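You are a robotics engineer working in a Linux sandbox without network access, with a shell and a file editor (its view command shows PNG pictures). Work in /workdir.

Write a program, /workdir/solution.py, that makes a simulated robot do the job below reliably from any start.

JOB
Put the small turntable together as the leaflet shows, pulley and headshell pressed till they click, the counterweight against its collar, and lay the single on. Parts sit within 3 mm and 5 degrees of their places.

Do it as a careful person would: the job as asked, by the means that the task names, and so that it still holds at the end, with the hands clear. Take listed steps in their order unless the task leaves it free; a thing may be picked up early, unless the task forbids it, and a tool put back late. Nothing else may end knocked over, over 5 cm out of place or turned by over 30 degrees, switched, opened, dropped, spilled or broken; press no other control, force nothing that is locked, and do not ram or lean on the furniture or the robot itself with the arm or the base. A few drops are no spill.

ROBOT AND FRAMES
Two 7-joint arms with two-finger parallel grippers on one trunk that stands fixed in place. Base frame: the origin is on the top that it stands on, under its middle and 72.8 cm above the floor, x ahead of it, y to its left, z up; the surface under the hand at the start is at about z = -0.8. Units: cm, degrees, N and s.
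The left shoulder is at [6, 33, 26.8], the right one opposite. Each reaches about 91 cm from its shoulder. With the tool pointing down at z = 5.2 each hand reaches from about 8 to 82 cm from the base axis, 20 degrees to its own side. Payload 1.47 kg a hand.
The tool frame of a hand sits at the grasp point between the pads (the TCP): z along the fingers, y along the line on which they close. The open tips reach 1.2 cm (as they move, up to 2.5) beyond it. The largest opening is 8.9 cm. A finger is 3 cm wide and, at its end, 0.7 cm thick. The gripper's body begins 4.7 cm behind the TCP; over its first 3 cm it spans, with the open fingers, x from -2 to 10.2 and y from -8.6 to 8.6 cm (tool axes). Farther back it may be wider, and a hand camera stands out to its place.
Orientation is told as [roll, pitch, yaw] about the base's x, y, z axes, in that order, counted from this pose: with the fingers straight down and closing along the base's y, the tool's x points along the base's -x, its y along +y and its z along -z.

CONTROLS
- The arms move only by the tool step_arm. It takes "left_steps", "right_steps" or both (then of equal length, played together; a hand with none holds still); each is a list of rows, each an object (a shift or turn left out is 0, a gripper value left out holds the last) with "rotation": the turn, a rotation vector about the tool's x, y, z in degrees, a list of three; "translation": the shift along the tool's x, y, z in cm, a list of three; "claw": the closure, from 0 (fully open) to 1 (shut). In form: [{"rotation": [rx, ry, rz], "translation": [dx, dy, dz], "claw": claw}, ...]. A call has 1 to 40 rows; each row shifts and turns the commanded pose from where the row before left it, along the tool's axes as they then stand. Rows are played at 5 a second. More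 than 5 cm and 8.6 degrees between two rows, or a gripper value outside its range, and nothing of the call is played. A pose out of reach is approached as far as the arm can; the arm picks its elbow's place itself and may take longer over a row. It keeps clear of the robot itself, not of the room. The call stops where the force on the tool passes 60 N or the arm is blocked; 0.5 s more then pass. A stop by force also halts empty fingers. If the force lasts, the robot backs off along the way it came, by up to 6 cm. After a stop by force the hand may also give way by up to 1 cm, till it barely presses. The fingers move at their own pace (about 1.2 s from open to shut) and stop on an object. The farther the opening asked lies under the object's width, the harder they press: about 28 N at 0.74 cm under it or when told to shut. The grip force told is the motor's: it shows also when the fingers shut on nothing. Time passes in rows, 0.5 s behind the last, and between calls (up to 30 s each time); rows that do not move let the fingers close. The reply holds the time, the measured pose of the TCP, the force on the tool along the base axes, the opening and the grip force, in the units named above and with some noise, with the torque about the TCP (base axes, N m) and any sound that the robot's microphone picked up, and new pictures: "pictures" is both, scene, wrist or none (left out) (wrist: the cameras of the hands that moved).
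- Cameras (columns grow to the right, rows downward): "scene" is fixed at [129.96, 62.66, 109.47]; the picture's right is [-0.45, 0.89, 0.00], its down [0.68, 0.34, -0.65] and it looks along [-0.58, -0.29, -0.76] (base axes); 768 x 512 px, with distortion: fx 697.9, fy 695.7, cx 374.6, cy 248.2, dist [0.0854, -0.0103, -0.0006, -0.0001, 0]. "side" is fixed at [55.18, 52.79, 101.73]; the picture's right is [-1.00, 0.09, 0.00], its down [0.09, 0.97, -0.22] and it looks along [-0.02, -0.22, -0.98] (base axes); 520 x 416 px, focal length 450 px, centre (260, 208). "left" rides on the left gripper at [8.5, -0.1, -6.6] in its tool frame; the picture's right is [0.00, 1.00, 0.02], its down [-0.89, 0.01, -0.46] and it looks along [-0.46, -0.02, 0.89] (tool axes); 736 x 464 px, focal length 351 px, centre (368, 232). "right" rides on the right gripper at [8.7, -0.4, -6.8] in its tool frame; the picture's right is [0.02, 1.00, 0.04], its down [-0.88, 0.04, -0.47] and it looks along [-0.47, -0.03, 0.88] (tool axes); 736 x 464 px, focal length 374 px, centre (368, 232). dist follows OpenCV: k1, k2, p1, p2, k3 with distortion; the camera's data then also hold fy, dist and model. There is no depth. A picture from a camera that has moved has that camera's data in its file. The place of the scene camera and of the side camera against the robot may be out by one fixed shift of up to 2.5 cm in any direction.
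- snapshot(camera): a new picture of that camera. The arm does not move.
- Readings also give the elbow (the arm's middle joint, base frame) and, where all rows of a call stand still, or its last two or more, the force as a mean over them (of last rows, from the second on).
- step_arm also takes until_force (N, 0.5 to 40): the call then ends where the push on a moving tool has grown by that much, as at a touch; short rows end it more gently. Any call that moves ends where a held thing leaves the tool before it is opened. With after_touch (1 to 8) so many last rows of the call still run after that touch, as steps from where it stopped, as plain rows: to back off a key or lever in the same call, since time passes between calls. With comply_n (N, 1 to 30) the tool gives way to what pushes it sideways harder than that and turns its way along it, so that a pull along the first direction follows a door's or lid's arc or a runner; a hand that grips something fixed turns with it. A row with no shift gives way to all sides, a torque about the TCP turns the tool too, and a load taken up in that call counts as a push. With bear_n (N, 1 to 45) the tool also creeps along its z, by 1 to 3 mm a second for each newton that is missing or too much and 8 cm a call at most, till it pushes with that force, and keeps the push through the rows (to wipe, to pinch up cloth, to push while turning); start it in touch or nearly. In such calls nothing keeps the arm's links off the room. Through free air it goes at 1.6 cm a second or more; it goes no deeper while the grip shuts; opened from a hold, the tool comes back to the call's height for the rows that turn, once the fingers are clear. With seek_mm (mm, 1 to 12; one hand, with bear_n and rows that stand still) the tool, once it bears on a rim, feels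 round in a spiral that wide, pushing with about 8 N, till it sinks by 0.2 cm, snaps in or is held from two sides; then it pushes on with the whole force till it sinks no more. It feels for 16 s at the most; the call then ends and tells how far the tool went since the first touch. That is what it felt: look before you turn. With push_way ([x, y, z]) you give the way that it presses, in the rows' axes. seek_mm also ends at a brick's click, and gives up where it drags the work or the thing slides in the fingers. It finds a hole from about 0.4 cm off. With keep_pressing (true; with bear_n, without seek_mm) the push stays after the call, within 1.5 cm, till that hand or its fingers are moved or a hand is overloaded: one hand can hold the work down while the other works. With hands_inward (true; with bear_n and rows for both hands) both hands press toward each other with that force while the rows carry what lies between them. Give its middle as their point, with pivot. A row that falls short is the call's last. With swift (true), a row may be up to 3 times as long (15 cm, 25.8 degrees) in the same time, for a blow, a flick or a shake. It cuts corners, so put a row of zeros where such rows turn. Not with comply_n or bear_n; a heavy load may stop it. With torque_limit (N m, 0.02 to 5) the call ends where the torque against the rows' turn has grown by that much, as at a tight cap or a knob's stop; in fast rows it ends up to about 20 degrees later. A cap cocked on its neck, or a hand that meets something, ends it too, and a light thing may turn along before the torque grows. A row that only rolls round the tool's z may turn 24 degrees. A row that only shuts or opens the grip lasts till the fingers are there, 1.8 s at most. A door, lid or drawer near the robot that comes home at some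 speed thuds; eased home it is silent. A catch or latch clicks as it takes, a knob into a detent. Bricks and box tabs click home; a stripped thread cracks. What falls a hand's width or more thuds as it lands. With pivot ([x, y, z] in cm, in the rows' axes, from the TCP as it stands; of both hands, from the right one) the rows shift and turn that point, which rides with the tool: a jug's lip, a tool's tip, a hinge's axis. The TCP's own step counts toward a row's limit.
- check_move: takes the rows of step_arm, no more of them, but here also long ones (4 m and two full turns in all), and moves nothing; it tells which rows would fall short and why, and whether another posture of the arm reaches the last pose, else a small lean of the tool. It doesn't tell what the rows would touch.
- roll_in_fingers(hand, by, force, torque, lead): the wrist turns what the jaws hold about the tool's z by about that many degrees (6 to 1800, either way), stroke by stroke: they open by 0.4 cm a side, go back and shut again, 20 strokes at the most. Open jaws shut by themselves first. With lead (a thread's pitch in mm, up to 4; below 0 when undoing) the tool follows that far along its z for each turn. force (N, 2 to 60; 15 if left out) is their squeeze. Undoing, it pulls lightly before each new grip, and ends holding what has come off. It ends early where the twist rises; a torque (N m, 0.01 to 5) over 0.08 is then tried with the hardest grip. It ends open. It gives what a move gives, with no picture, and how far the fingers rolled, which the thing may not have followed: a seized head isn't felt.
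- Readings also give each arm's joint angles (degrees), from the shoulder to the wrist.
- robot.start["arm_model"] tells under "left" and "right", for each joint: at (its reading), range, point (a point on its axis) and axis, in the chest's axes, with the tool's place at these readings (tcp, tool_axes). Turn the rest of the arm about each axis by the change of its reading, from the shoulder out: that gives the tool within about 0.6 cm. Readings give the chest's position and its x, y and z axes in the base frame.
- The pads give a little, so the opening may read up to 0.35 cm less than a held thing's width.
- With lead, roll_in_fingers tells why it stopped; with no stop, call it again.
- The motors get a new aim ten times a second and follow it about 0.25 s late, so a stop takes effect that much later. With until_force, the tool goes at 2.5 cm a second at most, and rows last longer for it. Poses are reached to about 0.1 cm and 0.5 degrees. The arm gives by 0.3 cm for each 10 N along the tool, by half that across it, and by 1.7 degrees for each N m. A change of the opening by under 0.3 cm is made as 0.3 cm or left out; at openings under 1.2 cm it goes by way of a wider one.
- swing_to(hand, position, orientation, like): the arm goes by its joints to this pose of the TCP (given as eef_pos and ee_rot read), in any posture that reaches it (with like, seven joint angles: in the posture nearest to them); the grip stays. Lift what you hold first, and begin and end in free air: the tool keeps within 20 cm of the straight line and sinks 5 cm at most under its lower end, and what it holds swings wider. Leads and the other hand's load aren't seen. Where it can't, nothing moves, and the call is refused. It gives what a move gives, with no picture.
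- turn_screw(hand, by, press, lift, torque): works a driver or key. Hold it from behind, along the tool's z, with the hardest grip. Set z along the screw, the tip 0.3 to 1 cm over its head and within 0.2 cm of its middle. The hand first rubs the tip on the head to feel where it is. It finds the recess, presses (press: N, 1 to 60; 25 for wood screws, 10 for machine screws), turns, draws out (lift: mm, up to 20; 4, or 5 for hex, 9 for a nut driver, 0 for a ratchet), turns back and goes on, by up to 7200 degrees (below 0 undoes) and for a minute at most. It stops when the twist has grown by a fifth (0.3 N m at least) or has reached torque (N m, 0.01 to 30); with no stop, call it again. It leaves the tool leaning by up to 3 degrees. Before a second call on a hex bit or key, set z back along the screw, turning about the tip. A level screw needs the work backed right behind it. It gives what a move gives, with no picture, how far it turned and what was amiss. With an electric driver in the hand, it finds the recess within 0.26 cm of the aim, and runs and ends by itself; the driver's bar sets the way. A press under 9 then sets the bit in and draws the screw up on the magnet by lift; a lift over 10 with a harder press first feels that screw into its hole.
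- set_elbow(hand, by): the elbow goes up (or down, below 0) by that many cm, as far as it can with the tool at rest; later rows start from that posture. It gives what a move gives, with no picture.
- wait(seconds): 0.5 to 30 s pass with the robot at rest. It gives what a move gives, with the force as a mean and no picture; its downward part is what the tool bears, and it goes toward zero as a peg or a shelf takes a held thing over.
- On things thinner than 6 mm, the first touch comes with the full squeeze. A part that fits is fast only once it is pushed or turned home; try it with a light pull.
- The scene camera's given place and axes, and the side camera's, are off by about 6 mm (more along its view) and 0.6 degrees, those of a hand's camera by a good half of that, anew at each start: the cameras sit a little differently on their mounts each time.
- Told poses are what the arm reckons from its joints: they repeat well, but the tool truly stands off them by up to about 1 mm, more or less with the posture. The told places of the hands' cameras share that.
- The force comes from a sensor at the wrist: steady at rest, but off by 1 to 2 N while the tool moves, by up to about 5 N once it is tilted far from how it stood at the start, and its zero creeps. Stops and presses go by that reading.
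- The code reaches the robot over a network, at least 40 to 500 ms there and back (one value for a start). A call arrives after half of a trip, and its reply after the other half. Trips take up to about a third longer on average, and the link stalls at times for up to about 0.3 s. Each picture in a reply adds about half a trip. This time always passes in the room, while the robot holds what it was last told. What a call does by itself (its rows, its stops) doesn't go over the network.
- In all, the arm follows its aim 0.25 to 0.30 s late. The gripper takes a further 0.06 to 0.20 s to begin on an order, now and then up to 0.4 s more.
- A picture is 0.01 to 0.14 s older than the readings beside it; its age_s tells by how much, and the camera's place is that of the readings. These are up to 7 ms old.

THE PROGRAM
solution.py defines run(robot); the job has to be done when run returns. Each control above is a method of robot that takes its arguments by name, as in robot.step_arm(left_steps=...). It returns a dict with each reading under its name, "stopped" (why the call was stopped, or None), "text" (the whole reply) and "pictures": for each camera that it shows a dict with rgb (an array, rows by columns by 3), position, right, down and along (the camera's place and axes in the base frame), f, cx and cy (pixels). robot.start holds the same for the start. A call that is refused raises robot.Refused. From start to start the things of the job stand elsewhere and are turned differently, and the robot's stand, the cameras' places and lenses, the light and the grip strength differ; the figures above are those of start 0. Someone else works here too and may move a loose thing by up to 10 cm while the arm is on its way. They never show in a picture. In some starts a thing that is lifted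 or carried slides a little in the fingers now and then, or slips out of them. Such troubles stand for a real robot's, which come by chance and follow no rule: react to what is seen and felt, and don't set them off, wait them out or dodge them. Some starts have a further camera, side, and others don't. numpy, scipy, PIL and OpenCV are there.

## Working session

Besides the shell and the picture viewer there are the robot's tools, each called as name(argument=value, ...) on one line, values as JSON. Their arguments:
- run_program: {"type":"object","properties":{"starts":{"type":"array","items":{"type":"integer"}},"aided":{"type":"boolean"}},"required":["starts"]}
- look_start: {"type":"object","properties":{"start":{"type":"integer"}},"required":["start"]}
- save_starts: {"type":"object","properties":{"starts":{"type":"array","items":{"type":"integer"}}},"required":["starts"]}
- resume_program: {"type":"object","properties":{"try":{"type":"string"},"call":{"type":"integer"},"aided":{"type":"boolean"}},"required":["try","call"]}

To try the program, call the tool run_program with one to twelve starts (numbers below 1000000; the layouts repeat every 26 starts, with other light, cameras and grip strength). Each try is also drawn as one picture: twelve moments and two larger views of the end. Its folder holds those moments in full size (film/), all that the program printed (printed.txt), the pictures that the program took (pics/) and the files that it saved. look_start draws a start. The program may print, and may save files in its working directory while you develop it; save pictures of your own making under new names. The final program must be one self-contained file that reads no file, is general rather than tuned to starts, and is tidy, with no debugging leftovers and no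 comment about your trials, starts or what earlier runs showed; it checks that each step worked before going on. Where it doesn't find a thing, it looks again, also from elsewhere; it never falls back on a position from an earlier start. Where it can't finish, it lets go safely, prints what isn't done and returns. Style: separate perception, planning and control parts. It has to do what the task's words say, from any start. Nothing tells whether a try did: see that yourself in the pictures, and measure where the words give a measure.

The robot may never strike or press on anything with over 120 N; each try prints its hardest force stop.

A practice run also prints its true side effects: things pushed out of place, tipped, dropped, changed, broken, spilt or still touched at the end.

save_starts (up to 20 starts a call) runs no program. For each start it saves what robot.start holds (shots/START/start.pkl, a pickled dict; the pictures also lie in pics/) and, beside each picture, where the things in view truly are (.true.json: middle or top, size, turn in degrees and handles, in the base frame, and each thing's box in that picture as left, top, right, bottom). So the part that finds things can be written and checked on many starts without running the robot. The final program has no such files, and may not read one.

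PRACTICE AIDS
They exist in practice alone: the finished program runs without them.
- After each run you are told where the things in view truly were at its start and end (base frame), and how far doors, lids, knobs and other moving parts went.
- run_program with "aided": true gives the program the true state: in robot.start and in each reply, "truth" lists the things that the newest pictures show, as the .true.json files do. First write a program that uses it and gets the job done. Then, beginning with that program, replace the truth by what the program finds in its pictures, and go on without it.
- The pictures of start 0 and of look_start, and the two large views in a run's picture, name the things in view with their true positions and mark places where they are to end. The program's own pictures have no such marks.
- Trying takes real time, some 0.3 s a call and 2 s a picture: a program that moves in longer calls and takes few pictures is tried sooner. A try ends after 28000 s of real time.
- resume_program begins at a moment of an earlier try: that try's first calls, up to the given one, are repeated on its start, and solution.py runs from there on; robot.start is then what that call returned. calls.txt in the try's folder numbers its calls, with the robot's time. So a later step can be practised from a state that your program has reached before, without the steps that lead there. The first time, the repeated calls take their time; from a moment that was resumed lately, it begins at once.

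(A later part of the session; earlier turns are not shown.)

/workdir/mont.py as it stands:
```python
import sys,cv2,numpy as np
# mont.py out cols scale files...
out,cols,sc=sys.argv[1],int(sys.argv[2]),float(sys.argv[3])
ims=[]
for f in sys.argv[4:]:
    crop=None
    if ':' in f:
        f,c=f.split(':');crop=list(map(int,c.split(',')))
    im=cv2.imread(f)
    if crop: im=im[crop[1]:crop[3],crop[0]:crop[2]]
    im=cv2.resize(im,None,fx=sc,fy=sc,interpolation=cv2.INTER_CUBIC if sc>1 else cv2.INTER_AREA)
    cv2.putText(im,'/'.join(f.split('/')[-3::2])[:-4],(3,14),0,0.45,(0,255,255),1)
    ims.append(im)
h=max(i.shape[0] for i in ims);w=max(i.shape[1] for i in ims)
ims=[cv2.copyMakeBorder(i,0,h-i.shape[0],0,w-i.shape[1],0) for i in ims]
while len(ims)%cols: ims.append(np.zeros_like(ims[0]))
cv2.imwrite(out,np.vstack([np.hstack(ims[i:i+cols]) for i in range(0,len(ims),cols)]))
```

```bash
cd /workdir && ./build.sh && cmp solution.py dev/solution_073.py && echo same && cat src/00_head.py src/32_parts.py src/34_layout.py; grep -nE "truth|open\(|pickle|debug|TODO|print\(" solution.py
```

```text
same
"""Assembles the small turntable in the order of its leaflet and lays the single on.

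Lengths are in cm, angles in degrees, forces in N; poses are 4 x 4 matrices in the base frame.
The file has five parts: geometry, models, perception, planning and control.
"""

from contextlib import contextmanager, nullcontext, suppress
from copy import copy
from dataclasses import dataclass, field, replace
from functools import lru_cache
from itertools import combinations, product

import cv2
import numpy as np
from scipy.optimize import least_squares
from scipy.spatial.transform import Rotation

# ======================================================================================
# Geometry
# ======================================================================================

X, Y, Z = np.eye(3)


def unit(v):
    v = np.asarray(v, float)
    return v / np.maximum(np.linalg.norm(v, axis=-1, keepdims=True), 1e-12)


def pose(rotation=None, position=(0, 0, 0)):
    result = np.eye(4)
    if rotation is not None:
        result[:3, :3] = rotation
    result[:3, 3] = position
    return result


def shift(vector):
    return pose(None, vector)


def rotation_of(vector):
    """Rotation matrix of a rotation vector in degrees."""
    return cv2.Rodrigues(np.radians(np.asarray(vector, float)))[0]


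def vector_of(rotation):
    """Rotation vector in degrees of a rotation matrix or pose."""
    return Rotation.from_matrix(rotation[:3, :3]).as_rotvec(degrees=True)


def turn(axis, angle, about=(0, 0, 0)):
    rotation = rotation_of(unit(axis) * angle)
    return pose(rotation, about - rotation @ about)


def inverse(frame):
    return np.linalg.inv(frame)


def carry(frame, points):
    """Points given in a frame, expressed in that frame's parent."""
    return np.asarray(points, float) @ frame[:3, :3].T + frame[:3, 3]


def heading(vector):
    return np.degrees(np.arctan2(vector[1], vector[0]))


def toward(angle):
    return np.array([np.cos(np.radians(angle)), np.sin(np.radians(angle)), 0.0])


def wrapped(angle):
    return (angle + 180) % 360 - 180


def angle_between(a, b):
    return np.degrees(np.arccos(np.clip(unit(a) @ unit(b), -1, 1)))


def aligning(a, b, about=(0, 0, 0)):
    """The shortest turn that takes direction a to direction b."""
    axis = np.cross(a, b)
    if np.linalg.norm(axis) < 1e-9:
        axis = np.cross(a, Y if abs(unit(a)[1]) < 0.9 else X)
    return turn(axis, angle_between(a, b), about)


def between(start, end, share):
    """The pose at a share of the straight way from start to end."""
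    rotation = rotation_of(share * vector_of(end @ inverse(start))) @ start[:3, :3]
    return pose(rotation, start[:3, 3] + share * (end[:3, 3] - start[:3, 3]))


def separation(a, b):
    """Distance and angle between two poses."""
    return np.linalg.norm(a[:3, 3] - b[:3, 3]), np.linalg.norm(vector_of(inverse(a) @ b))


DIRECTIONS = 8


def edge_maps(view):
    """For each edge direction, how clearly such an edge lies at or next to each pixel."""
    if view.maps is None:
        dx, dy = (cv2.Sobel(view.smooth, cv2.CV_32F, *order, scale=1 / 8)
                  for order in ((1, 0), (0, 1)))
        xx, xy, yy = (np.einsum("ijk,ijk->ij", a, b) for a, b in ((dx, dx), (dx, dy), (dy, dy)))
        grain = max(2.0, 2 * np.sqrt(np.percentile(xx + yy, 30)))
        maps = []
        for x, y, _ in (toward(180 * k / DIRECTIONS).tolist() for k in range(DIRECTIONS)):
            across = np.sqrt(np.abs(x * x * xx + 2 * x * y * xy + y * y * yy))
            clear = across - 1.5 * np.sqrt(np.abs(xx + yy - across ** 2)) - grain
            for side in (-1, 1):
                step = np.array([[1, 0, side * x], [0, 1, side * y]])
                clear *= across >= cv2.warpAffine(across, step, across.shape[::-1])
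            clear = (255 * np.sqrt(np.clip(clear / 8, 0, 1))).astype(np.uint8)
            maps.append(cv2.GaussianBlur(cv2.dilate(clear, np.ones((3, 3))), (0, 0), 0.8))
        view.maps = np.array(maps)
    return view.maps


def floor_under(points, bodies):
    """The height and the paint of whatever lies under each point."""
    eye = points.mean(0) + 2000 * Z
    rays = unit(points - eye)
    depth, paints = cast(eye, rays, bodies)
    return eye[2] + np.minimum(depth, 2100) * rays[:, 2], paints


def ramp(value, none, full):
    return np.clip((value - none) / (full - none), 0, 1)


def likeness(paint, rgb, deck):
    """How much colours look like a paint, in a camera that shows the deck with the given hues."""
    red, yellow, light = np.moveaxis(hues(rgb) - np.float32(deck), -1, 0)
    if paint == "brass":
        return ramp(yellow, 0.08, 0.2)
    if paint == "yellow":
        return ramp(yellow, 0.15, 0.25)
    if paint == "teal":
        return ramp(red, -0.15, -0.35)
    grey = ramp(red + 1.5 * yellow, 0.27, 0.1) * ramp(red, -0.4, -0.25) * ramp(light, -0.5, -0.35)
    grey *= ramp(np.abs(red) + np.abs(yellow) + np.abs(light), -0.03, 0.12)
    if paint == "black":
        glare = 0.3 * grey
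        return np.maximum(ramp(light, -0.22, -0.36) * ramp(red, 0.3, 0.15), glare)
    return grey


def in_sight(view, points, border=3):
    clear = np.isinf(cast(view.eye, unit(points - view.eye), view.fingers)[0])
    return clear & view.shows(view.project(points), border)


def likely_spots(name, views, known, centre, reach, count):
    """Places near the centre where all views show a patch of the part's paint and size."""
    body = laid(name, ATTITUDES[name][0][0], ORIGIN, 0)
    radius = np.sort(body.solids[0].half)[1:].mean()
    grid = level_grid(centre, reach, 0.6)
    points = grid.reshape(-1, 3)
    floors, paints = floor_under(points, known)
    points[:, 2] = floors + body.middle[2]
    alike = (paints == body.solids[0].paint).reshape(grid.shape[:2]).astype(np.float32)
    unexplained = cv2.blur(alike, (5, 5)).ravel() < 0.15
    total, seen = np.zeros(len(points)), np.full(len(points), 0.7)
    for view in views:
        paint = likeness(body.solids[0].paint, view.smooth, view.mount.deck)
        size = radius * view.focal[0] / (view.eye[2] - centre[2])
        inner, outer = (cv2.blur(paint, (int(share * size) | 1,) * 2) for share in (1.8, 4.5))
        shown = in_sight(view, points)
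        total += shown * sample(inner - 0.9 * outer, view.project(grid)).ravel()
        seen += shown
    scores, spots = total / seen * unexplained * (paints != ""), []
    while len(spots) < count and scores.max() > 0.05:
        spots.append(points[scores.argmax()])
        scores[np.linalg.norm((points - spots[-1])[:, :2], axis=1) < 1.2 + radius] = 0
    return spots


def slide_over(body, views, reach):
    """Slides the body sideways to where the pictures have most edges along its own."""
    offsets = level_grid(ORIGIN, reach, 0.2).reshape(-1, 3)
    found, total = np.zeros(len(offsets)), 10.0
    for view in views:
        points, normals, weights = visible_edges(body, view.eye)
        chosen = slice(None, None, 1 + len(points) // 60)
        points, normals, weights = points[chosen], normals[chosen], weights[chosen]
        pixels = view.project(points)
        along = view.project(points + 0.01 * unit(np.cross(normals, points - view.eye))) - pixels
        layers = np.rint((heading(along.T) + 90) * DIRECTIONS / 180).astype(int) % DIRECTIONS
        moves = view.project(body.middle + offsets) - view.project(body.middle)
        places = np.clip(np.rint(pixels + moves[:, None]), 0, view.size - 1).astype(int)
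        found += edge_maps(view)[layers, places[..., 1], places[..., 0]] @ weights / 255
        total += weights.sum()
    return found.max() / total, body.at(shift(offsets[found.argmax()]) @ body.frame)


def nearest_views(views, point, count=4):
    showing = [view for view in views if in_sight(view, np.array([point]), 15)[0]]
    return sorted(showing, key=lambda view: -view.scale(point))[:count]


def core(body, index=0):
    """Points well inside one of the body's solids, by default the main one."""
    solid = body.solids[index]
    return carry(body.frame @ solid.frame, list(product((-0.6, 0, 0.6), repeat=3)) * solid.half)


def colours_of(body, view, others=(), index=0):
    """The colours that a view shows where the middle of one of the body's solids should be."""
    points = core(body, index)
    rays, pixels = unit(points - view.eye), view.project(points)
    depth, paints = cast(view.eye, rays, [body])
    cover, _ = cast(view.eye, rays, apart_from(body, [*others, *view.fingers]))
    shown = (paints == body.solids[index].paint) & (depth < cover)
    return sample(view.smooth, pixels[None])[0][shown & view.shows(pixels)]


def belief(body, views, others):
    """How well the views confirm the body at its pose, by its edges and its paint."""
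    def showing(paint, index):
        return sum(likeness(paint, colours_of(body, view, others, index), view.mount.deck).sum()
                   for view in views)

    alike = showing(body.solids[0].paint, 0)
    if body.name == "headshell":
        alike += showing("yellow", 1) - showing("yellow", 0)
    return edge_support(body, views, others) * ramp(alike / len(views), 0, 6)


def lowest(body):
    return carry(body.frame, skin(body.solids))[:, 2].min()


def laid(name, rotation, spot, floor):
    """The part in an attitude with its middle over a spot and its lowest point on the floor."""
    body = model(name, rotation)
    return body.at(shift((*(spot - body.middle)[:2], floor - lowest(body))) @ rotation)


def attitudes(tilts, step=15, axis=Y):
    return [turn(Z, yaw) @ turn(axis, tilt) for tilt in tilts for yaw in range(0, 360, step)]


# The attitudes in which each part can lie, the likelier ones first.
ATTITUDES = {
    "pulley": ([pose()], attitudes([90], 30)[:6], attitudes([45], 45)),
    "idler": ([pose()], attitudes([22], 45), attitudes([90])),
    "hub": ([pose()], attitudes([34, 60, 90, 137], 20)),
    "adaptor": ([pose()], attitudes([20], 45), attitudes([90])),
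    "counterweight": (attitudes([90])[:12], [pose()]),
    "headshell": (attitudes([0]), attitudes([90, -60, 165], axis=X)),
}


def squared(body, views, known):
    """A loose part that seems nearly square to the floor, fitted as resting on it."""
    for square in [Z, body.up * (1, 1, 0)] + ([-Z] if body.is_round else []):
        if angle_between(body.up, square) < 22 / max(body.extent, 2):
            body = body.at(aligning(body.up, square, body.middle) @ body.frame)
            sunk = np.median(floor_under(core(body), apart_from(body, known))[0]) - lowest(body)
            if -0.25 < sunk < 0.9:
                body = body.at(shift(sunk * Z) @ body.frame)
                return fit(body, views, RESTING, known, (3, 2, 1.5))
            return fit(body, views, LEVEL, known, (2, 1.5))
    return body


def right_way_round(body, views):
    """The pulley, end for end if its bore shows on the other face; other parts as they are."""
    agreement = 0.0
    for view in views if body.name == "pulley" else ():
        facing = unit(view.eye - body.middle) @ body.up
        face = carry(body.frame @ shift(PULLEY_HEIGHT * (facing > 0) * Z),
                     [[radius * toward(angle) for angle in range(0, 360, 45)]
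                      for radius in (0.13, 0.45)])
        if abs(facing) > 0.35 and in_sight(view, face[1]).all():
            middle, rim = sample(view.smooth, view.project(face)).sum(2) + 1
            bored = np.abs(np.log(middle / np.median(rim))).max() > 0.35
            agreement += (-1 if bored else 1) * (facing * view.scale(body.middle)) ** 3
    return body.at(body.frame @ turn(X, 180, PULLEY_HEIGHT / 2 * Z)) if agreement < 0 else body


def rests(body, known):
    """Whether the body touches something known without lying inside it."""
    outer, inner = (np.min([other.distance(points) for other in known], axis=0)
                    for points in (carry(body.frame, skin(body.solids)), core(body)))
    return outer.min() < 0.6 and np.mean(inner < 0) < 0.2


def likeliest(guesses, views, known, count):
    """Fits the guesses that slide best onto the pictures; gives the best, and the belief in it."""
    slid = sorted((slide_over(guess, views, 1.8) for guess in guesses), key=lambda pair: -pair[0])
    best, best_belief = None, 0
    for score, guess in slid[:count]:
        if score > 0.2:
            body = squared(fit(guess, views, FREE, known, (4, 3, 3, 2, 1.5)), views, known)
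            body = right_way_round(body, views)
            plausible = rests(body, known) and len(nearest_views(views, body.middle)) > 1
            trust = belief(body, views, known) * plausible
            if trust > best_belief:
                best, best_belief = body, trust
    return best, best_belief


def find_small_part(name, views, known, centre, reach):
    """The part at the pose that the views confirm best; None if none is likely."""
    spots = likely_spots(name, views, known, centre, reach, 10)
    trials = sorted(product(range(len(spots)), range(len(ATTITUDES[name]))), key=sum)
    best, best_belief, best_spot = None, LIKELY, None
    for index, tier in trials:
        spot, near = spots[index], nearest_views(views, spots[index])
        if len(near) < 2 or (best_belief > SURE and index != best_spot):
            continue
        floors, _ = floor_under(level_grid(spot, 1.5, 0.75).reshape(-1, 3), known)
        levels, counts = np.unique(floors.round(1), return_counts=True)
        body, trust = likeliest([laid(name, attitude, spot, floor) for floor in levels[counts > 5]
                                 for attitude in ATTITUDES[name][tier]], near, known, 3)
        if trust * 0.95 ** tier > best_belief:
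            best, best_belief, best_spot = body, trust * 0.95 ** tier, index
    return best


def tube_sightings(view, size):
    """Rays to both ends of each long straight edge that sets out from something black."""
    grey = cv2.cvtColor(view.rgb, cv2.COLOR_RGB2GRAY)
    lines = cv2.createLineSegmentDetector().detect(grey)[0].reshape(-1, 2, 2)
    lines = np.r_[lines, lines[:, ::-1]]
    spans = lines[:, 1] - lines[:, 0]
    black = cv2.blur(likeness("black", view.smooth, view.mount.deck), (int(size) | 1,) * 2)
    rooted = sample(black, lines[None, :, 0] - size * unit(spans))[0] > 0.4
    return view.rays(lines[rooted & (np.linalg.norm(spans, axis=1) > 3 * size)])


def find_tone_arm(name, views, known, centre, reach):
    """The tone arm, however it lies, from where two views agree on its tube."""
    sightings = [(view.eye, rays) for view in views
                 for rays in tube_sightings(view, view.focal[0] / (view.eye - centre)[2])]
    tubes = []
    for (eye, rays), (other_eye, other_rays) in combinations(sightings, 2):
        normal = np.cross(*other_rays)
        root, end = eye + rays * ((other_eye - eye) @ normal / (rays @ normal + 1e-12))[:, None]
        if (np.linalg.norm(np.cross(root - other_eye, other_rays[0])) < 1
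                and 3 < np.linalg.norm(end - root) < TUBE_END
                and np.all(np.abs(root - centre) < (reach, reach, 12))):
            tube = shift(root) @ aligning(X, end - root)
            if all(np.any(np.array(separation(tube, other)) > (0.5, 2)) for other in tubes):
                tubes.append(tube)
    fits = [likeliest([model(name, tube @ turn(X, roll) @ shift(-TUBE - 1.1 * X))
                       for roll in range(0, 360, 30)], nearest_views(views, tube[:3, 3]), known, 2)
            for tube in tubes]
    return max([(None, LIKELY), *fits], key=lambda pair: pair[1])[0]


PARTS = ("platter", "single", "tone arm", "hub", "adaptor", "headshell", "idler", "counterweight",
         "pulley")
STANDS = {"platter": shift(PLATTER_STAND), "single": shift(SINGLE_STAND),
          "tone arm": shift(ARM_STAND) @ turn(Z, 90)}


def find_plinth(assembly, views, centre, reach, freedom):
    """The plinth with what it carries; None if the views do not show it."""
    rough, _ = match_from_above(assembly, DECK, views, centre, reach, 0.5, range(0, 360, 4))
    guesses = [fit(rough.at(rough.frame @ turn(Z, flip)), views, freedom, (), FAR[1:])
               for flip in (0, 180)]
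    supports = [edge_support(guess, views) for guess in guesses]
    return guesses[np.argmax(supports)] if max(supports) > LIKELY else None


def confirmed(body, views, known, freedom=FREE):
    """The loose part fitted anew near its pose; None if the views do not show it there."""
    body = squared(best_fit(body, views, freedom, known)[0], views, known)
    body = right_way_round(body, views)
    return body if belief(body, views, known) > LIKELY else None


def rim_contrast(disc, views):
    """How much more of the disc's paint the views show just inside its rim than just outside."""
    rings = carry(disc.frame @ disc.solids[0].frame,
                  [[share * disc.extent * toward(angle) for angle in range(0, 360, 20)]
                   for share in (0.8, 1.2)])
    inner, outer = sum(likeness(disc.solids[0].paint, sample(view.smooth, view.project(rings)),
                                view.mount.deck) * view.shows(view.project(rings))
                       for view in views)
    return inner.sum() - outer.sum()


def find_disc(name, views, known, centre, reach):
    """A disc near the centre, at whichever height and lean the views agree on it."""
    levels = [match_from_above(model(name, pose()), 0.5, views, centre * (1, 1, 0) + height * Z,
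                               reach, 0.5, [0])[0] for height in range(0, 12, 2)]
    guesses = sorted((disc.at(disc.frame @ attitude) for disc in levels
                      for attitude in (pose(), *attitudes([20, 40, 60], 30))),
                     key=lambda guess: -rim_contrast(guess, views))
    fits = (confirmed(fit(guess, views, FREE, known, FAR[:2]), views, known)
            for guess in guesses[:8])
    return next(filter(None, fits), None)


def find_layout(views, centre):
    """The board, the plinth and the parts on stands; this also calibrates the views' camera."""
    calibrate_by_texture(views)
    board, _ = find_board(views, centre, 20)
    plinth = find_plinth(model("plinth", pose()), views, board.position, 25, LEVEL)
    if plinth is None:
        return [board]
    deck = np.concatenate([colours_of(plinth, view) for view in views])
    views[0].mount.deck = np.median(hues(deck), axis=0)
    tipped = fit(plinth, views, FREE)
    if angle_between(tipped.up, Z) > 0.8:
        plinth = tipped
    top = carry(plinth.frame, FEET)[:, 2].max()
    board = board.at(shift((top - board.position[2]) * Z) @ board.frame)
    board = fit(board, views, (2, 2, 0.1, 0, 0, 5), [plinth], FAR[1:])
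    parts = [confirmed(model(name, board.frame @ stand), views, [board, plinth], LEVEL)
             for name, stand in STANDS.items()]
    return calibrate_by_edges(views, [board, plinth, *filter(None, parts)], LEVEL)


def reconsidered(body, views, known):
    """Like confirmed, but a small part is also tried in its other attitudes at that place."""
    found = [confirmed(body, views, known)]
    if body.name in ATTITUDES:
        found.append(find_small_part(body.name, views, known, body.middle, 1.2))
    return max(filter(None, found), key=lambda guess: belief(guess, views, known), default=None)


def review(scene, names, views, centre, reach):
    """Checks the named parts that the views show, and searches near the centre for missing ones.

    The first is forgotten if it is not found; the others then still count as being in the way.
    """
    before = [scene[name] for name in names[1:] if name in scene]
    for name in names:
        near = nearest_views(views, scene[name].middle) if name in scene else []
        if len(near) > 1:
            check = reconsidered if name == names[0] else confirmed
            body = check(scene[name], near, scene.others(name))
            scene.put(body) if body else scene.forget(name)
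    for name in names:
        if name not in scene:
            search = (find_small_part if name in ATTITUDES else
                      find_tone_arm if name == "tone arm" else find_disc)
            scene.put(*filter(None, [search(name, views, scene.others(), centre, reach)]))
    scene.put(*(body for body in before if body.name not in scene))


2692:                print(f"{task}: {setback}")
2705:                print(f"{step.name}: it has come out of its seat")
2725:    print(f"Not fitted: {', '.join(missing)}." if missing else "The turntable is put together.")
```

run_program(starts=[599,601,603,605,607,609,611,613,617,619,621,623])

```text
start 599: the program ran to its end; ended at 575 s after 327 calls; force stops 0; side effects: none; picture: runs/076_start599/film.png
truly, at the start (base frame, cm): turntable plinth middle [54.4, 13.3, 5.2], turned -170.0 degrees; idler wheel middle [26.5, 29.2, 0.8], turned 129.0 degrees; platter hub middle [78.4, 32.4, 2.9], turned 0.0 degrees; teal platter middle [30.1, 14.4, 3.0], turned 53.0 degrees; tone arm middle [18.1, 19.2, 4.4], turned 180.0 degrees; counterweight middle [43.5, 29.3, 1.5], turned 180.0 degrees; centre adaptor middle [56.2, 29.6, 1.0], turned 62.0 degrees; vinyl single middle [80.1, 14.1, 2.9], turned 169.0 degrees; motor pulley middle [47.6, 31.4, 1.0], turned -2.0 degrees; headshell middle [33.1, 28.2, 1.4], turned 24.0 degrees; leaflet middle [50.4, -13.3, 12.7], turned 171.0 degrees; red work board middle [54.3, 18.0, 2.7], turned 180.0 degrees
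truly, at the end (base frame, cm): turntable plinth middle [54.5, 13.3, 5.2], turned -170.0 degrees; idler wheel middle [60.9, 16.9, 6.7], turned -167.0 degrees; platter hub middle [57.9, 13.9, 7.1], turned 25.0 degrees; teal platter middle [57.9, 13.9, 8.1], turned 103.0 degrees; tone arm middle [45.5, 9.4, 8.6], turned -170.0 degrees; counterweight middle [46.6, 3.1, 9.5], turned -170.0 degrees; centre adaptor middle [57.9, 13.9, 9.3], turned 49.0 degrees; vinyl single middle [57.9, 14.0, 8.7], turned 121.0 degrees; motor pulley middle [62.5, 18.4, 6.6], turned 45.0 degrees; headshell middle [43.3, 18.5, 9.4], turned -170.0 degrees; red work board middle [54.4, 18.0, 2.7], turned 180.0 degrees; leaflet middle [50.4, -13.3, 12.7], turned 171.0 degrees
The turntable is put together.

start 601: the program ran to its end; ended at 656 s after 371 calls; force stops 0; side effects: none; picture: runs/076_start601/film.png
truly, at the start (base frame, cm): turntable plinth middle [57.2, 10.0, 5.2], turned 170.0 degrees; idler wheel middle [49.7, 33.8, -0.1], turned 36.0 degrees; platter hub middle [79.2, 25.9, 2.9], turned 179.0 degrees; teal platter middle [34.3, 11.8, 3.0], turned 12.0 degrees; tone arm middle [22.4, 16.8, 4.3], turned 179.0 degrees; counterweight middle [47.8, 26.5, 1.4], turned 179.0 degrees; centre adaptor middle [69.7, 25.0, 1.0], turned -62.0 degrees; vinyl single middle [84.3, 10.8, 2.8], turned -4.0 degrees; motor pulley middle [53.3, 26.0, 1.0], turned -41.0 degrees; headshell middle [39.0, 25.3, 1.3], turned -142.0 degrees; leaflet middle [57.3, -15.3, 12.6], turned 175.0 degrees; red work board middle [58.5, 15.1, 2.6], turned 179.0 degrees
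truly, at the end (base frame, cm): turntable plinth middle [57.2, 10.0, 5.2], turned 170.0 degrees; idler wheel middle [64.5, 11.1, 6.7], turned 120.0 degrees; platter hub middle [60.7, 9.4, 7.1], turned -159.0 degrees; teal platter middle [60.7, 9.4, 8.1], turned -9.0 degrees; tone arm middle [47.5, 9.5, 8.5], turned 170.0 degrees; counterweight middle [46.4, 3.2, 9.4], turned 170.0 degrees; centre adaptor middle [60.7, 9.4, 9.3], turned 170.0 degrees; vinyl single middle [60.7, 9.5, 8.6], turned -61.0 degrees; motor pulley middle [66.5, 12.1, 6.6], turned -18.0 degrees; headshell middle [48.5, 18.8, 9.3], turned 170.0 degrees; red work board middle [58.6, 15.1, 2.6], turned 179.0 degrees; leaflet middle [57.3, -15.3, 12.6], turned 175.0 degrees
headshell: it is not where it was
adaptor: it slipped out of the fingers
The turntable is put together.

start 603: the program ran to its end; ended at 562 s after 316 calls; force stops 0; side effects: none; picture: runs/076_start603/film.png
truly, at the start (base frame, cm): turntable plinth middle [58.5, 12.6, 5.4], turned 172.0 degrees; idler wheel middle [60.6, 29.6, 1.0], turned 97.0 degrees; platter hub middle [83.4, 32.3, 3.1], turned 179.0 degrees; teal platter middle [35.5, 12.8, 3.2], turned 128.0 degrees; tone arm middle [23.3, 17.1, 4.6], turned -178.0 degrees; counterweight middle [48.2, 28.3, 1.7], turned -178.0 degrees; centre adaptor middle [69.2, 29.0, 1.2], turned 153.0 degrees; vinyl single middle [85.5, 14.7, 3.1], turned 2.0 degrees; motor pulley middle [57.4, 28.1, 1.2], turned -134.0 degrees; headshell middle [39.1, 30.3, 1.6], turned 84.0 degrees; leaflet middle [62.4, -15.7, 12.9], turned -172.0 degrees; red work board middle [59.5, 17.5, 2.9], turned -178.0 degrees
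truly, at the end (base frame, cm): turntable plinth middle [58.1, 12.6, 5.4], turned 172.0 degrees; idler wheel middle [65.2, 14.0, 6.9], turned 127.0 degrees; platter hub middle [61.5, 12.1, 7.3], turned -134.0 degrees; teal platter middle [61.5, 12.1, 8.3], turned 119.0 degrees; tone arm middle [48.4, 11.8, 8.8], turned 171.0 degrees; counterweight middle [47.4, 5.5, 9.7], turned 171.0 degrees; centre adaptor middle [61.5, 12.1, 9.5], turned 128.0 degrees; vinyl single middle [61.5, 12.2, 8.9], turned -55.0 degrees; motor pulley middle [67.3, 15.0, 6.8], turned -144.0 degrees; headshell middle [49.1, 21.1, 9.6], turned 171.0 degrees; red work board middle [59.6, 17.5, 2.9], turned -178.0 degrees; leaflet middle [62.4, -15.7, 12.9], turned -172.0 degrees
The turntable is put together.

start 605: the program ran to its end; ended at 746 s after 393 calls; force stops 0; side effects: none; picture: runs/076_start605/film.png
truly, at the start (base frame, cm): turntable plinth middle [56.4, 17.7, 4.9], turned 178.0 degrees; idler wheel middle [57.0, 37.1, 0.2], turned 80.0 degrees; platter hub middle [63.9, 31.5, 2.6], turned -123.0 degrees; teal platter middle [33.6, 18.0, 2.7], turned -138.0 degrees; tone arm middle [21.7, 23.0, 4.1], turned 179.0 degrees; counterweight middle [47.1, 32.8, 1.2], turned 179.0 degrees; centre adaptor middle [85.4, 37.3, 0.3], turned -103.0 degrees; vinyl single middle [83.6, 17.4, 2.6], turned 14.0 degrees; motor pulley middle [50.3, 31.9, 0.7], turned 150.0 degrees; headshell middle [38.1, 31.4, 1.1], turned 115.0 degrees; leaflet middle [44.0, -9.8, 12.4], turned -176.0 degrees; red work board middle [57.9, 21.5, 2.4], turned 179.0 degrees
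truly, at the end (base frame, cm): turntable plinth middle [56.4, 17.7, 4.9], turned 178.0 degrees; idler wheel middle [63.4, 19.9, 6.4], turned 1.0 degrees; platter hub middle [59.9, 17.6, 6.8], turned -170.0 degrees; teal platter middle [59.9, 17.5, 7.8], turned -149.0 degrees; tone arm middle [46.9, 15.8, 8.3], turned 178.0 degrees; counterweight middle [46.6, 9.4, 9.2], turned 178.0 degrees; centre adaptor middle [59.9, 17.6, 9.0], turned 167.0 degrees; vinyl single middle [59.9, 17.6, 8.4], turned -41.0 degrees; motor pulley middle [65.3, 21.1, 6.3], turned -164.0 degrees; headshell middle [46.5, 25.2, 9.1], turned 178.0 degrees; leaflet middle [44.0, -9.8, 12.4], turned -176.0 degrees; red work board middle [57.9, 21.5, 2.4], turned 179.0 degrees
truly, parts that move: white player clock key slides from 0 (shut) to 3 (open) mm: -0 at the start, -0 to -0 on the way, -0 at the end; clock reset key slides from 0 (shut) to 3 (open) mm: -0 at the start, -0 to -0 on the way, -0 at the end
tone arm: it slipped out of the fingers
tone arm: the fingers missed it
The turntable is put together.

start 607: the program ran to its end; ended at 606 s after 337 calls; force stops 0; side effects: none; picture: runs/076_start607/film.png
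truly, at the start (base frame, cm): turntable plinth middle [53.8, 11.4, 5.3], turned 176.0 degrees; idler wheel middle [49.0, 33.3, 0.5], turned 0.0 degrees; platter hub middle [84.7, 25.9, 3.0], turned 90.0 degrees; teal platter middle [31.0, 15.2, 3.1], turned -76.0 degrees; tone arm middle [19.4, 20.9, 4.5], turned 176.0 degrees; counterweight middle [45.4, 29.1, 1.6], turned 176.0 degrees; centre adaptor middle [68.3, 32.1, 0.7], turned 49.0 degrees; vinyl single middle [80.9, 11.4, 3.0], turned -179.0 degrees; motor pulley middle [60.7, 33.0, 0.2], turned -160.0 degrees; headshell middle [37.5, 29.9, 1.5], turned -65.0 degrees; leaflet middle [41.6, -12.8, 12.8], turned 176.0 degrees; red work board middle [55.4, 17.2, 2.8], turned 176.0 degrees
truly, at the end (base frame, cm): turntable plinth middle [53.8, 11.4, 5.3], turned 176.0 degrees; idler wheel middle [60.9, 13.4, 6.8], turned -73.0 degrees; platter hub middle [57.3, 11.1, 7.2], turned 126.0 degrees; teal platter middle [57.3, 11.1, 8.2], turned -86.0 degrees; tone arm middle [44.2, 9.8, 8.7], turned 177.0 degrees; counterweight middle [43.8, 3.3, 9.6], turned 177.0 degrees; centre adaptor middle [57.3, 11.1, 9.4], turned -16.0 degrees; vinyl single middle [57.3, 11.1, 8.8], turned 127.0 degrees; motor pulley middle [62.8, 14.5, 6.7], turned 136.0 degrees; headshell middle [44.0, 19.1, 9.5], turned 177.0 degrees; red work board middle [55.4, 17.1, 2.8], turned 176.0 degrees; leaflet middle [41.6, -12.8, 12.8], turned 176.0 degrees
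truly, parts that move: black player clock key slides from 0 (shut) to 3 (open) mm: -0 at the start, -0 to -0 on the way, -0 at the end; clock reset key slides from 0 (shut) to 3 (open) mm: -0 at the start, -0 to -0 on the way, -0 at the end
The turntable is put together.

start 609: the simulator could not run this start; take another

start 611: the program ran to its end; ended at 629 s after 323 calls; force stops 0; side effects: none; picture: runs/076_start611/film.png
truly, at the start (base frame, cm): turntable plinth middle [57.1, 8.5, 5.3], turned -172.0 degrees; idler wheel middle [74.7, 17.1, 0.9], turned 76.0 degrees; platter hub middle [82.5, 22.4, 3.0], turned -32.0 degrees; teal platter middle [32.2, 12.1, 3.1], turned 144.0 degrees; tone arm middle [20.6, 18.0, 4.5], turned 175.0 degrees; counterweight middle [46.8, 25.8, 1.6], turned 175.0 degrees; centre adaptor middle [68.1, 23.3, 1.1], turned -118.0 degrees; vinyl single middle [82.1, 7.6, 3.0], turned -161.0 degrees; motor pulley middle [48.5, 22.6, 1.1], turned -101.0 degrees; headshell middle [37.6, 28.3, 1.5], turned -1.0 degrees; leaflet middle [45.7, -17.5, 12.8], turned 164.0 degrees; red work board middle [56.6, 13.7, 2.8], turned 175.0 degrees
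truly, at the end (base frame, cm): turntable plinth middle [57.2, 8.5, 5.3], turned -172.0 degrees; idler wheel middle [63.7, 11.8, 6.8], turned 144.0 degrees; platter hub middle [60.6, 9.0, 7.2], turned 19.0 degrees; teal platter middle [60.7, 9.0, 8.2], turned 149.0 degrees; tone arm middle [48.1, 5.0, 8.7], turned -172.0 degrees; counterweight middle [48.9, -1.3, 9.6], turned -173.0 degrees; centre adaptor middle [60.6, 9.0, 9.4], turned -65.0 degrees; vinyl single middle [60.6, 9.0, 8.8], turned -151.0 degrees; motor pulley middle [65.3, 13.4, 6.7], turned -1.0 degrees; headshell middle [46.2, 14.1, 9.5], turned -172.0 degrees; red work board middle [56.6, 13.7, 2.8], turned 175.0 degrees; leaflet middle [45.7, -17.5, 12.8], turned 164.0 degrees
The turntable is put together.

start 613: the program ran to its end; ended at 642 s after 322 calls; force stops 0; side effects: none; picture: runs/076_start613/film.png
truly, at the start (base frame, cm): turntable plinth middle [50.9, 19.8, 4.9], turned 176.0 degrees; idler wheel middle [68.1, 32.5, 0.5], turned -84.0 degrees; platter hub middle [73.9, 42.2, 1.7], turned 95.0 degrees; teal platter middle [27.7, 19.6, 2.7], turned 160.0 degrees; tone arm middle [15.6, 24.1, 4.1], turned -178.0 degrees; counterweight middle [40.5, 35.0, 1.2], turned -178.0 degrees; centre adaptor middle [63.7, 36.9, 0.7], turned -26.0 degrees; vinyl single middle [77.6, 21.1, 2.6], turned -164.0 degrees; motor pulley middle [44.3, 33.2, 0.7], turned -89.0 degrees; headshell middle [32.7, 33.2, 1.1], turned 29.0 degrees; leaflet middle [57.3, -8.1, 12.4], turned 173.0 degrees; red work board middle [51.8, 24.2, 2.4], turned -178.0 degrees
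truly, at the end (base frame, cm): turntable plinth middle [51.0, 19.8, 4.9], turned 176.0 degrees; idler wheel middle [58.0, 21.8, 6.4], turned -59.0 degrees; platter hub middle [54.5, 19.6, 6.8], turned 173.0 degrees; teal platter middle [54.5, 19.6, 7.8], turned 149.0 degrees; tone arm middle [41.3, 18.2, 8.3], turned 177.0 degrees; counterweight middle [41.0, 11.8, 9.2], turned 177.0 degrees; centre adaptor middle [54.5, 19.6, 9.0], turned -47.0 degrees; vinyl single middle [54.4, 19.7, 8.4], turned -178.0 degrees; motor pulley middle [60.0, 23.0, 6.3], turned -3.0 degrees; headshell middle [41.2, 27.6, 9.1], turned 177.0 degrees; red work board middle [51.8, 24.2, 2.4], turned -178.0 degrees; leaflet middle [57.3, -8.1, 12.4], turned 173.0 degrees
The turntable is put together.

start 617: the program ran to its end; ended at 641 s after 352 calls; force stops 0; side effects: none; picture: runs/076_start617/film.png
truly, at the start (base frame, cm): turntable plinth middle [53.6, 17.3, 4.9], turned 178.0 degrees; idler wheel middle [65.2, 35.2, 0.5], turned 34.0 degrees; platter hub middle [75.2, 34.8, 2.7], turned -177.0 degrees; teal platter middle [31.4, 17.3, 2.7], turned 143.0 degrees; tone arm middle [19.2, 21.4, 4.1], turned -177.0 degrees; counterweight middle [43.8, 33.0, 1.2], turned -177.0 degrees; centre adaptor middle [83.6, 33.4, 0.7], turned 25.0 degrees; vinyl single middle [81.3, 20.1, 2.6], turned 178.0 degrees; motor pulley middle [52.5, 36.0, 0.7], turned 148.0 degrees; headshell middle [32.8, 31.4, 1.1], turned 135.0 degrees; leaflet middle [50.7, -10.2, 12.4], turned 177.0 degrees; red work board middle [55.4, 22.5, 2.4], turned -177.0 degrees
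truly, at the end (base frame, cm): turntable plinth middle [53.6, 17.2, 4.9], turned 178.0 degrees; idler wheel middle [60.6, 19.4, 6.4], turned 62.0 degrees; platter hub middle [57.1, 17.1, 6.8], turned -116.0 degrees; teal platter middle [57.1, 17.1, 7.8], turned 122.0 degrees; tone arm middle [44.1, 15.4, 8.3], turned 178.0 degrees; counterweight middle [43.8, 9.0, 9.2], turned 178.0 degrees; centre adaptor middle [57.1, 17.1, 9.0], turned 50.0 degrees; vinyl single middle [57.2, 17.2, 8.4], turned 115.0 degrees; motor pulley middle [62.5, 20.6, 6.3], turned 175.0 degrees; headshell middle [43.8, 24.7, 9.1], turned 178.0 degrees; red work board middle [55.4, 22.4, 2.4], turned -177.0 degrees; leaflet middle [50.7, -10.2, 12.4], turned 177.0 degrees
headshell: it is not where it was
The turntable is put together.

start 619: the program ran to its end; ended at 554 s after 330 calls; force stops 0; side effects: none; picture: runs/076_start619/film.png
truly, at the start (base frame, cm): turntable plinth middle [51.6, 17.5, 5.2], turned 172.0 degrees; idler wheel middle [47.4, 37.9, 0.5], turned -128.0 degrees; platter hub middle [78.4, 33.9, 2.9], turned 75.0 degrees; teal platter middle [28.2, 17.4, 3.0], turned -73.0 degrees; tone arm middle [15.9, 21.3, 4.3], turned -176.0 degrees; counterweight middle [40.4, 33.3, 1.4], turned -176.0 degrees; centre adaptor middle [55.1, 34.4, 1.0], turned 15.0 degrees; vinyl single middle [78.1, 20.9, 2.8], turned -14.0 degrees; motor pulley middle [46.0, 32.3, 1.0], turned 79.0 degrees; headshell middle [29.0, 31.7, 1.3], turned -150.0 degrees; leaflet middle [55.8, -8.5, 12.6], turned -176.0 degrees; red work board middle [52.1, 22.9, 2.6], turned -176.0 degrees
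truly, at the end (base frame, cm): turntable plinth middle [51.2, 17.3, 5.2], turned 172.0 degrees; idler wheel middle [58.4, 18.7, 6.7], turned 177.0 degrees; platter hub middle [54.7, 16.8, 7.1], turned 67.0 degrees; teal platter middle [54.7, 16.8, 8.1], turned -51.0 degrees; tone arm middle [41.5, 16.5, 8.5], turned 172.0 degrees; counterweight middle [40.6, 10.1, 9.4], turned 172.0 degrees; centre adaptor middle [54.7, 16.8, 9.3], turned -11.0 degrees; vinyl single middle [54.7, 16.9, 8.6], turned -83.0 degrees; motor pulley middle [60.4, 19.7, 6.6], turned 110.0 degrees; headshell middle [42.1, 25.8, 9.3], turned 172.0 degrees; red work board middle [52.1, 22.8, 2.6], turned -176.0 degrees; leaflet middle [55.8, -8.5, 12.6], turned -176.0 degrees
The turntable is put together.

start 621: the program ran to its end; ended at 552 s after 294 calls; force stops 0; side effects: none; picture: runs/076_start621/film.png
truly, at the start (base frame, cm): turntable plinth middle [55.0, 14.6, 5.2], turned 174.0 degrees; idler wheel middle [81.1, 30.6, 0.8], turned -59.0 degrees; platter hub middle [62.3, 32.1, 2.9], turned -155.0 degrees; teal platter middle [29.5, 15.8, 3.0], turned 137.0 degrees; tone arm middle [17.5, 20.8, 4.4], turned 179.0 degrees; counterweight middle [42.9, 30.7, 1.5], turned 179.0 degrees; centre adaptor middle [45.9, 37.6, 0.1], turned 137.0 degrees; vinyl single middle [79.4, 15.1, 2.9], turned 7.0 degrees; motor pulley middle [50.7, 37.2, 0.1], turned 16.0 degrees; headshell middle [33.1, 31.8, 1.4], turned -110.0 degrees; leaflet middle [56.7, -13.5, 12.7], turned 165.0 degrees; red work board middle [53.7, 19.3, 2.7], turned 179.0 degrees
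truly, at the end (base frame, cm): turntable plinth middle [55.0, 14.6, 5.2], turned 174.0 degrees; idler wheel middle [62.1, 16.3, 6.7], turned -32.0 degrees; platter hub middle [58.4, 14.2, 7.1], turned -91.0 degrees; teal platter middle [58.4, 14.2, 8.1], turned 129.0 degrees; tone arm middle [45.3, 13.3, 8.6], turned 174.0 degrees; counterweight middle [44.7, 6.9, 9.5], turned 174.0 degrees; centre adaptor middle [58.4, 14.3, 9.3], turned 33.0 degrees; vinyl single middle [58.4, 14.3, 8.7], turned 5.0 degrees; motor pulley middle [64.1, 17.4, 6.6], turned 47.0 degrees; headshell middle [45.5, 22.6, 9.4], turned 174.0 degrees; red work board middle [53.7, 19.3, 2.7], turned 179.0 degrees; leaflet middle [56.7, -13.5, 12.7], turned 165.0 degrees
The turntable is put together.

start 623: the program ran to its end; ended at 803 s after 410 calls; force stops 0; side effects: deck weight was dropped, not set down; picture: runs/076_start623/film.png
truly, at the start (base frame, cm): turntable plinth middle [52.4, 18.1, 5.2], turned -87.0 degrees; idler wheel middle [64.6, 42.3, 0.7], turned -39.0 degrees; platter hub middle [80.2, 36.5, 3.2], turned -83.0 degrees; teal platter middle [28.3, 20.3, 3.3], turned 67.0 degrees; tone arm middle [16.0, 24.3, 4.7], turned -176.0 degrees; counterweight middle [40.6, 36.2, 1.8], turned -176.0 degrees; centre adaptor middle [68.9, 39.3, 1.3], turned 80.0 degrees; vinyl single middle [78.2, 23.7, 3.1], turned -16.0 degrees; motor pulley middle [53.1, 36.3, 1.3], turned 65.0 degrees; headshell middle [31.0, 34.0, 1.6], turned -128.0 degrees; leaflet middle [50.1, -9.5, 12.9], turned -178.0 degrees; red work board middle [52.2, 25.7, 2.9], turned -176.0 degrees
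truly, at the end (base frame, cm): turntable plinth middle [50.0, 17.2, 5.2], turned -99.0 degrees; idler wheel middle [48.8, 24.3, 6.9], turned -55.0 degrees; platter hub middle [50.6, 20.6, 7.2], turned 158.0 degrees; teal platter middle [50.6, 20.6, 8.2], turned 103.0 degrees; tone arm middle [46.7, 6.5, 4.4], turned -174.0 degrees; counterweight middle [49.9, 0.8, 1.1], turned -61.0 degrees; centre adaptor middle [68.9, 39.3, 1.3], turned 80.0 degrees; vinyl single middle [78.2, 23.7, 3.1], turned -16.0 degrees; motor pulley middle [47.8, 26.4, 6.9], turned -4.0 degrees; headshell middle [31.0, 34.0, 1.6], turned -128.0 degrees; leaflet middle [50.1, -9.5, 12.9], turned -178.0 degrees; red work board middle [52.2, 25.7, 2.9], turned -176.0 degrees
counterweight: the plinth is not where it was
counterweight: it is not to be seen
counterweight: it is not to be seen
counterweight: it is not to be seen
counterweight: it is not to be seen
counterweight: it is not to be seen
counterweight: there is no way to grasp it
counterweight: no pose is in reach
counterweight: no pose is in reach
tone arm: it has come out of its seat
counterweight: there is no way to grasp it
counterweight: no pose is in reach
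counterweight: no pose is in reach
counterweight: no pose is in reach
counterweight: no pose is in reach
counterweight: no pose is in reach
counterweight: no pose is in reach
counterweight: no pose is in reach
counterweight: no pose is in reach
tone arm: it has come out of its seat
Not fitted: tone arm, counterweight, headshell, adaptor, single.
```

```bash
cd /workdir; R=runs/076_start623; grep -n wait $R/calls.txt | head -3; ls $R/pics | grep png | sed -n 36,75p | tr '\n' ' '; N=$(grep -n wait $R/calls.txt | head -1 | cut -d: -f1); sed -n "$((N-62)),$((N+3))p" $R/calls.txt | tr '\n' ';'; ls -d runs/*_start* | awk -F'start' '$2%26==25' | tr '\n' ' '
```

```text
217:217 418.1 s wait
244:244 470.6 s wait
270:270 523.1 s wait
163_right.png 172_right.png 176_right.png 183_left.png 186_left.png 200_left.png 202_left.png 210_left.png 213_left.png 218_left.png 221_left.png 231_left.png 233_left.png 243_left.png 253_left.png 256_right.png 259_left.png 261_left.png 263_left.png 265_left.png 269_left.png 271_left.png 273_left.png 275_left.png 278_left.png 280_left.png 282_left.png 285_right.png 287_left.png 289_left.png 291_left.png 293_left.png 295_left.png 297_left.png 300_left.png 304_left.png 306_left.png 308_left.png 310_left.png 312_right.png 155 285.4 s snapshot;156 286.7 s step_arm;157 289.4 s step_arm;158 291.0 s step_arm;159 292.3 s step_arm;160 294.5 s step_arm;161 299.5 s step_arm;162 301.0 s swing_to;163 303.1 s step_arm;164 304.6 s swing_to;165 306.7 s step_arm;166 308.2 s swing_to;167 312.1 s step_arm;168 312.3 s snapshot;169 314.2 s step_arm;170 314.6 s snapshot;171 316.8 s step_arm;172 318.1 s step_arm;173 320.8 s step_arm;174 333.2 s step_arm;175 334.6 s step_arm;176 334.8 s snapshot;177 336.6 s step_arm;178 338.8 s step_arm;179 338.9 s snapshot;180 343.4 s step_arm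;181 352.3 s step_arm;182 353.6 s swing_to;183 353.7 s snapshot;184 355.1 s step_arm;185 356.6 s step_arm;186 356.8 s snapshot;187 358.0 s step_arm;188 360.8 s step_arm;189 362.4 s step_arm;190 363.7 s step_arm;191 365.8 s step_arm;192 374.2 s step_arm;193 375.6 s swing_to;194 377.5 s step_arm;195 377.7 s snapshot;196 380.3 s step_arm;197 380.5 s snapshot;198 382.9 s step_arm;199 384.2 s step_arm;200 385.1 s step_arm;201 392.3 s step_arm;202 393.3 s step_arm;203 394.7 s step_arm;204 396.1 s step_arm;205 398.2 s step_arm;206 398.4 s snapshot;207 400.6 s step_arm;208 402.7 s step_arm;209 404.2 s step_arm;210 407.7 s step_arm;211 408.7 s step_arm;212 409.6 s step_arm;213 410.6 s step_arm;214 412.8 s step_arm;215 414.7 s step_arm;216 414.8 s snapshot;217 418.1 s wait;218 418.2 s snapshot;219 424.2 s step_arm;220 426.1 s step_arm;runs/052_start25 runs/054_start103 runs/054_start25 runs/054_start51 runs/054_start77 runs/055_start103 runs/056_start103 runs/057_start337 runs/060_start363 runs/062_start441 runs/063_start441 runs/064_start441 runs/068_start545 runs/076_start623 
```

View /workdir/runs/076_start623/film.png

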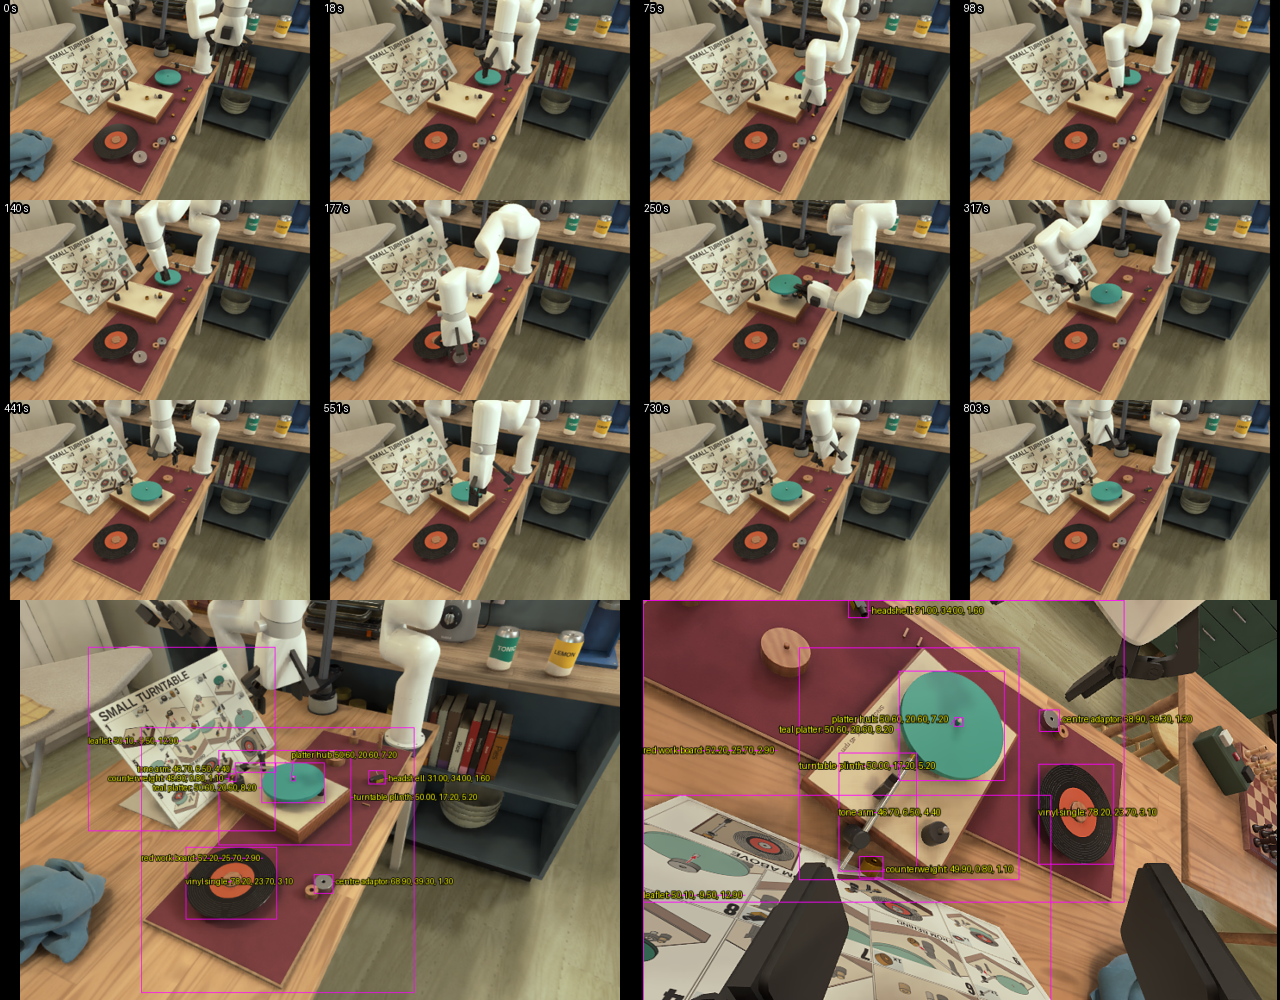

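```bash
cd /workdir && P=runs/076_start623/pics; python3 mont.py /tmp/m.png 3 0.85 $P/210_left.png $P/231_left.png $P/233_left.png $P/243_left.png $P/253_left.png $P/256_right.png; for n in 231 233 243 253; do cat $P/${n}_left.json; echo; done
```

```text
{"position": [55.18, 6.53, 24.11], "right": [0.0177, 0.9945, 0.1036], "down": [0.7538, -0.0813, 0.6521], "along": [0.657, 0.0665, -0.751], "f": 393.7, "cx": 368.0, "cy": 232.0, "age_s": 0.125}
{"position": [54.58, 8.02, 15.33], "right": [0.025, 0.9943, 0.1042], "down": [0.7538, -0.0873, 0.6512], "along": [0.6566, 0.0623, -0.7516], "f": 393.7, "cx": 368.0, "cy": 232.0, "age_s": 0.126}
{"position": [50.18, 7.86, 19.54], "right": [0.0224, 0.9952, 0.0957], "down": [0.7475, -0.0802, 0.6594], "along": [0.6639, 0.0568, -0.7457], "f": 393.7, "cx": 368.0, "cy": 232.0, "age_s": 0.11}
{"position": [59.2, 7.21, 25.4], "right": [0.0382, 0.9976, 0.0574], "down": [0.894, -0.0597, 0.4441], "along": [0.4465, 0.0343, -0.8941], "f": 393.7, "cx": 368.0, "cy": 232.0, "age_s": 0.125}
```

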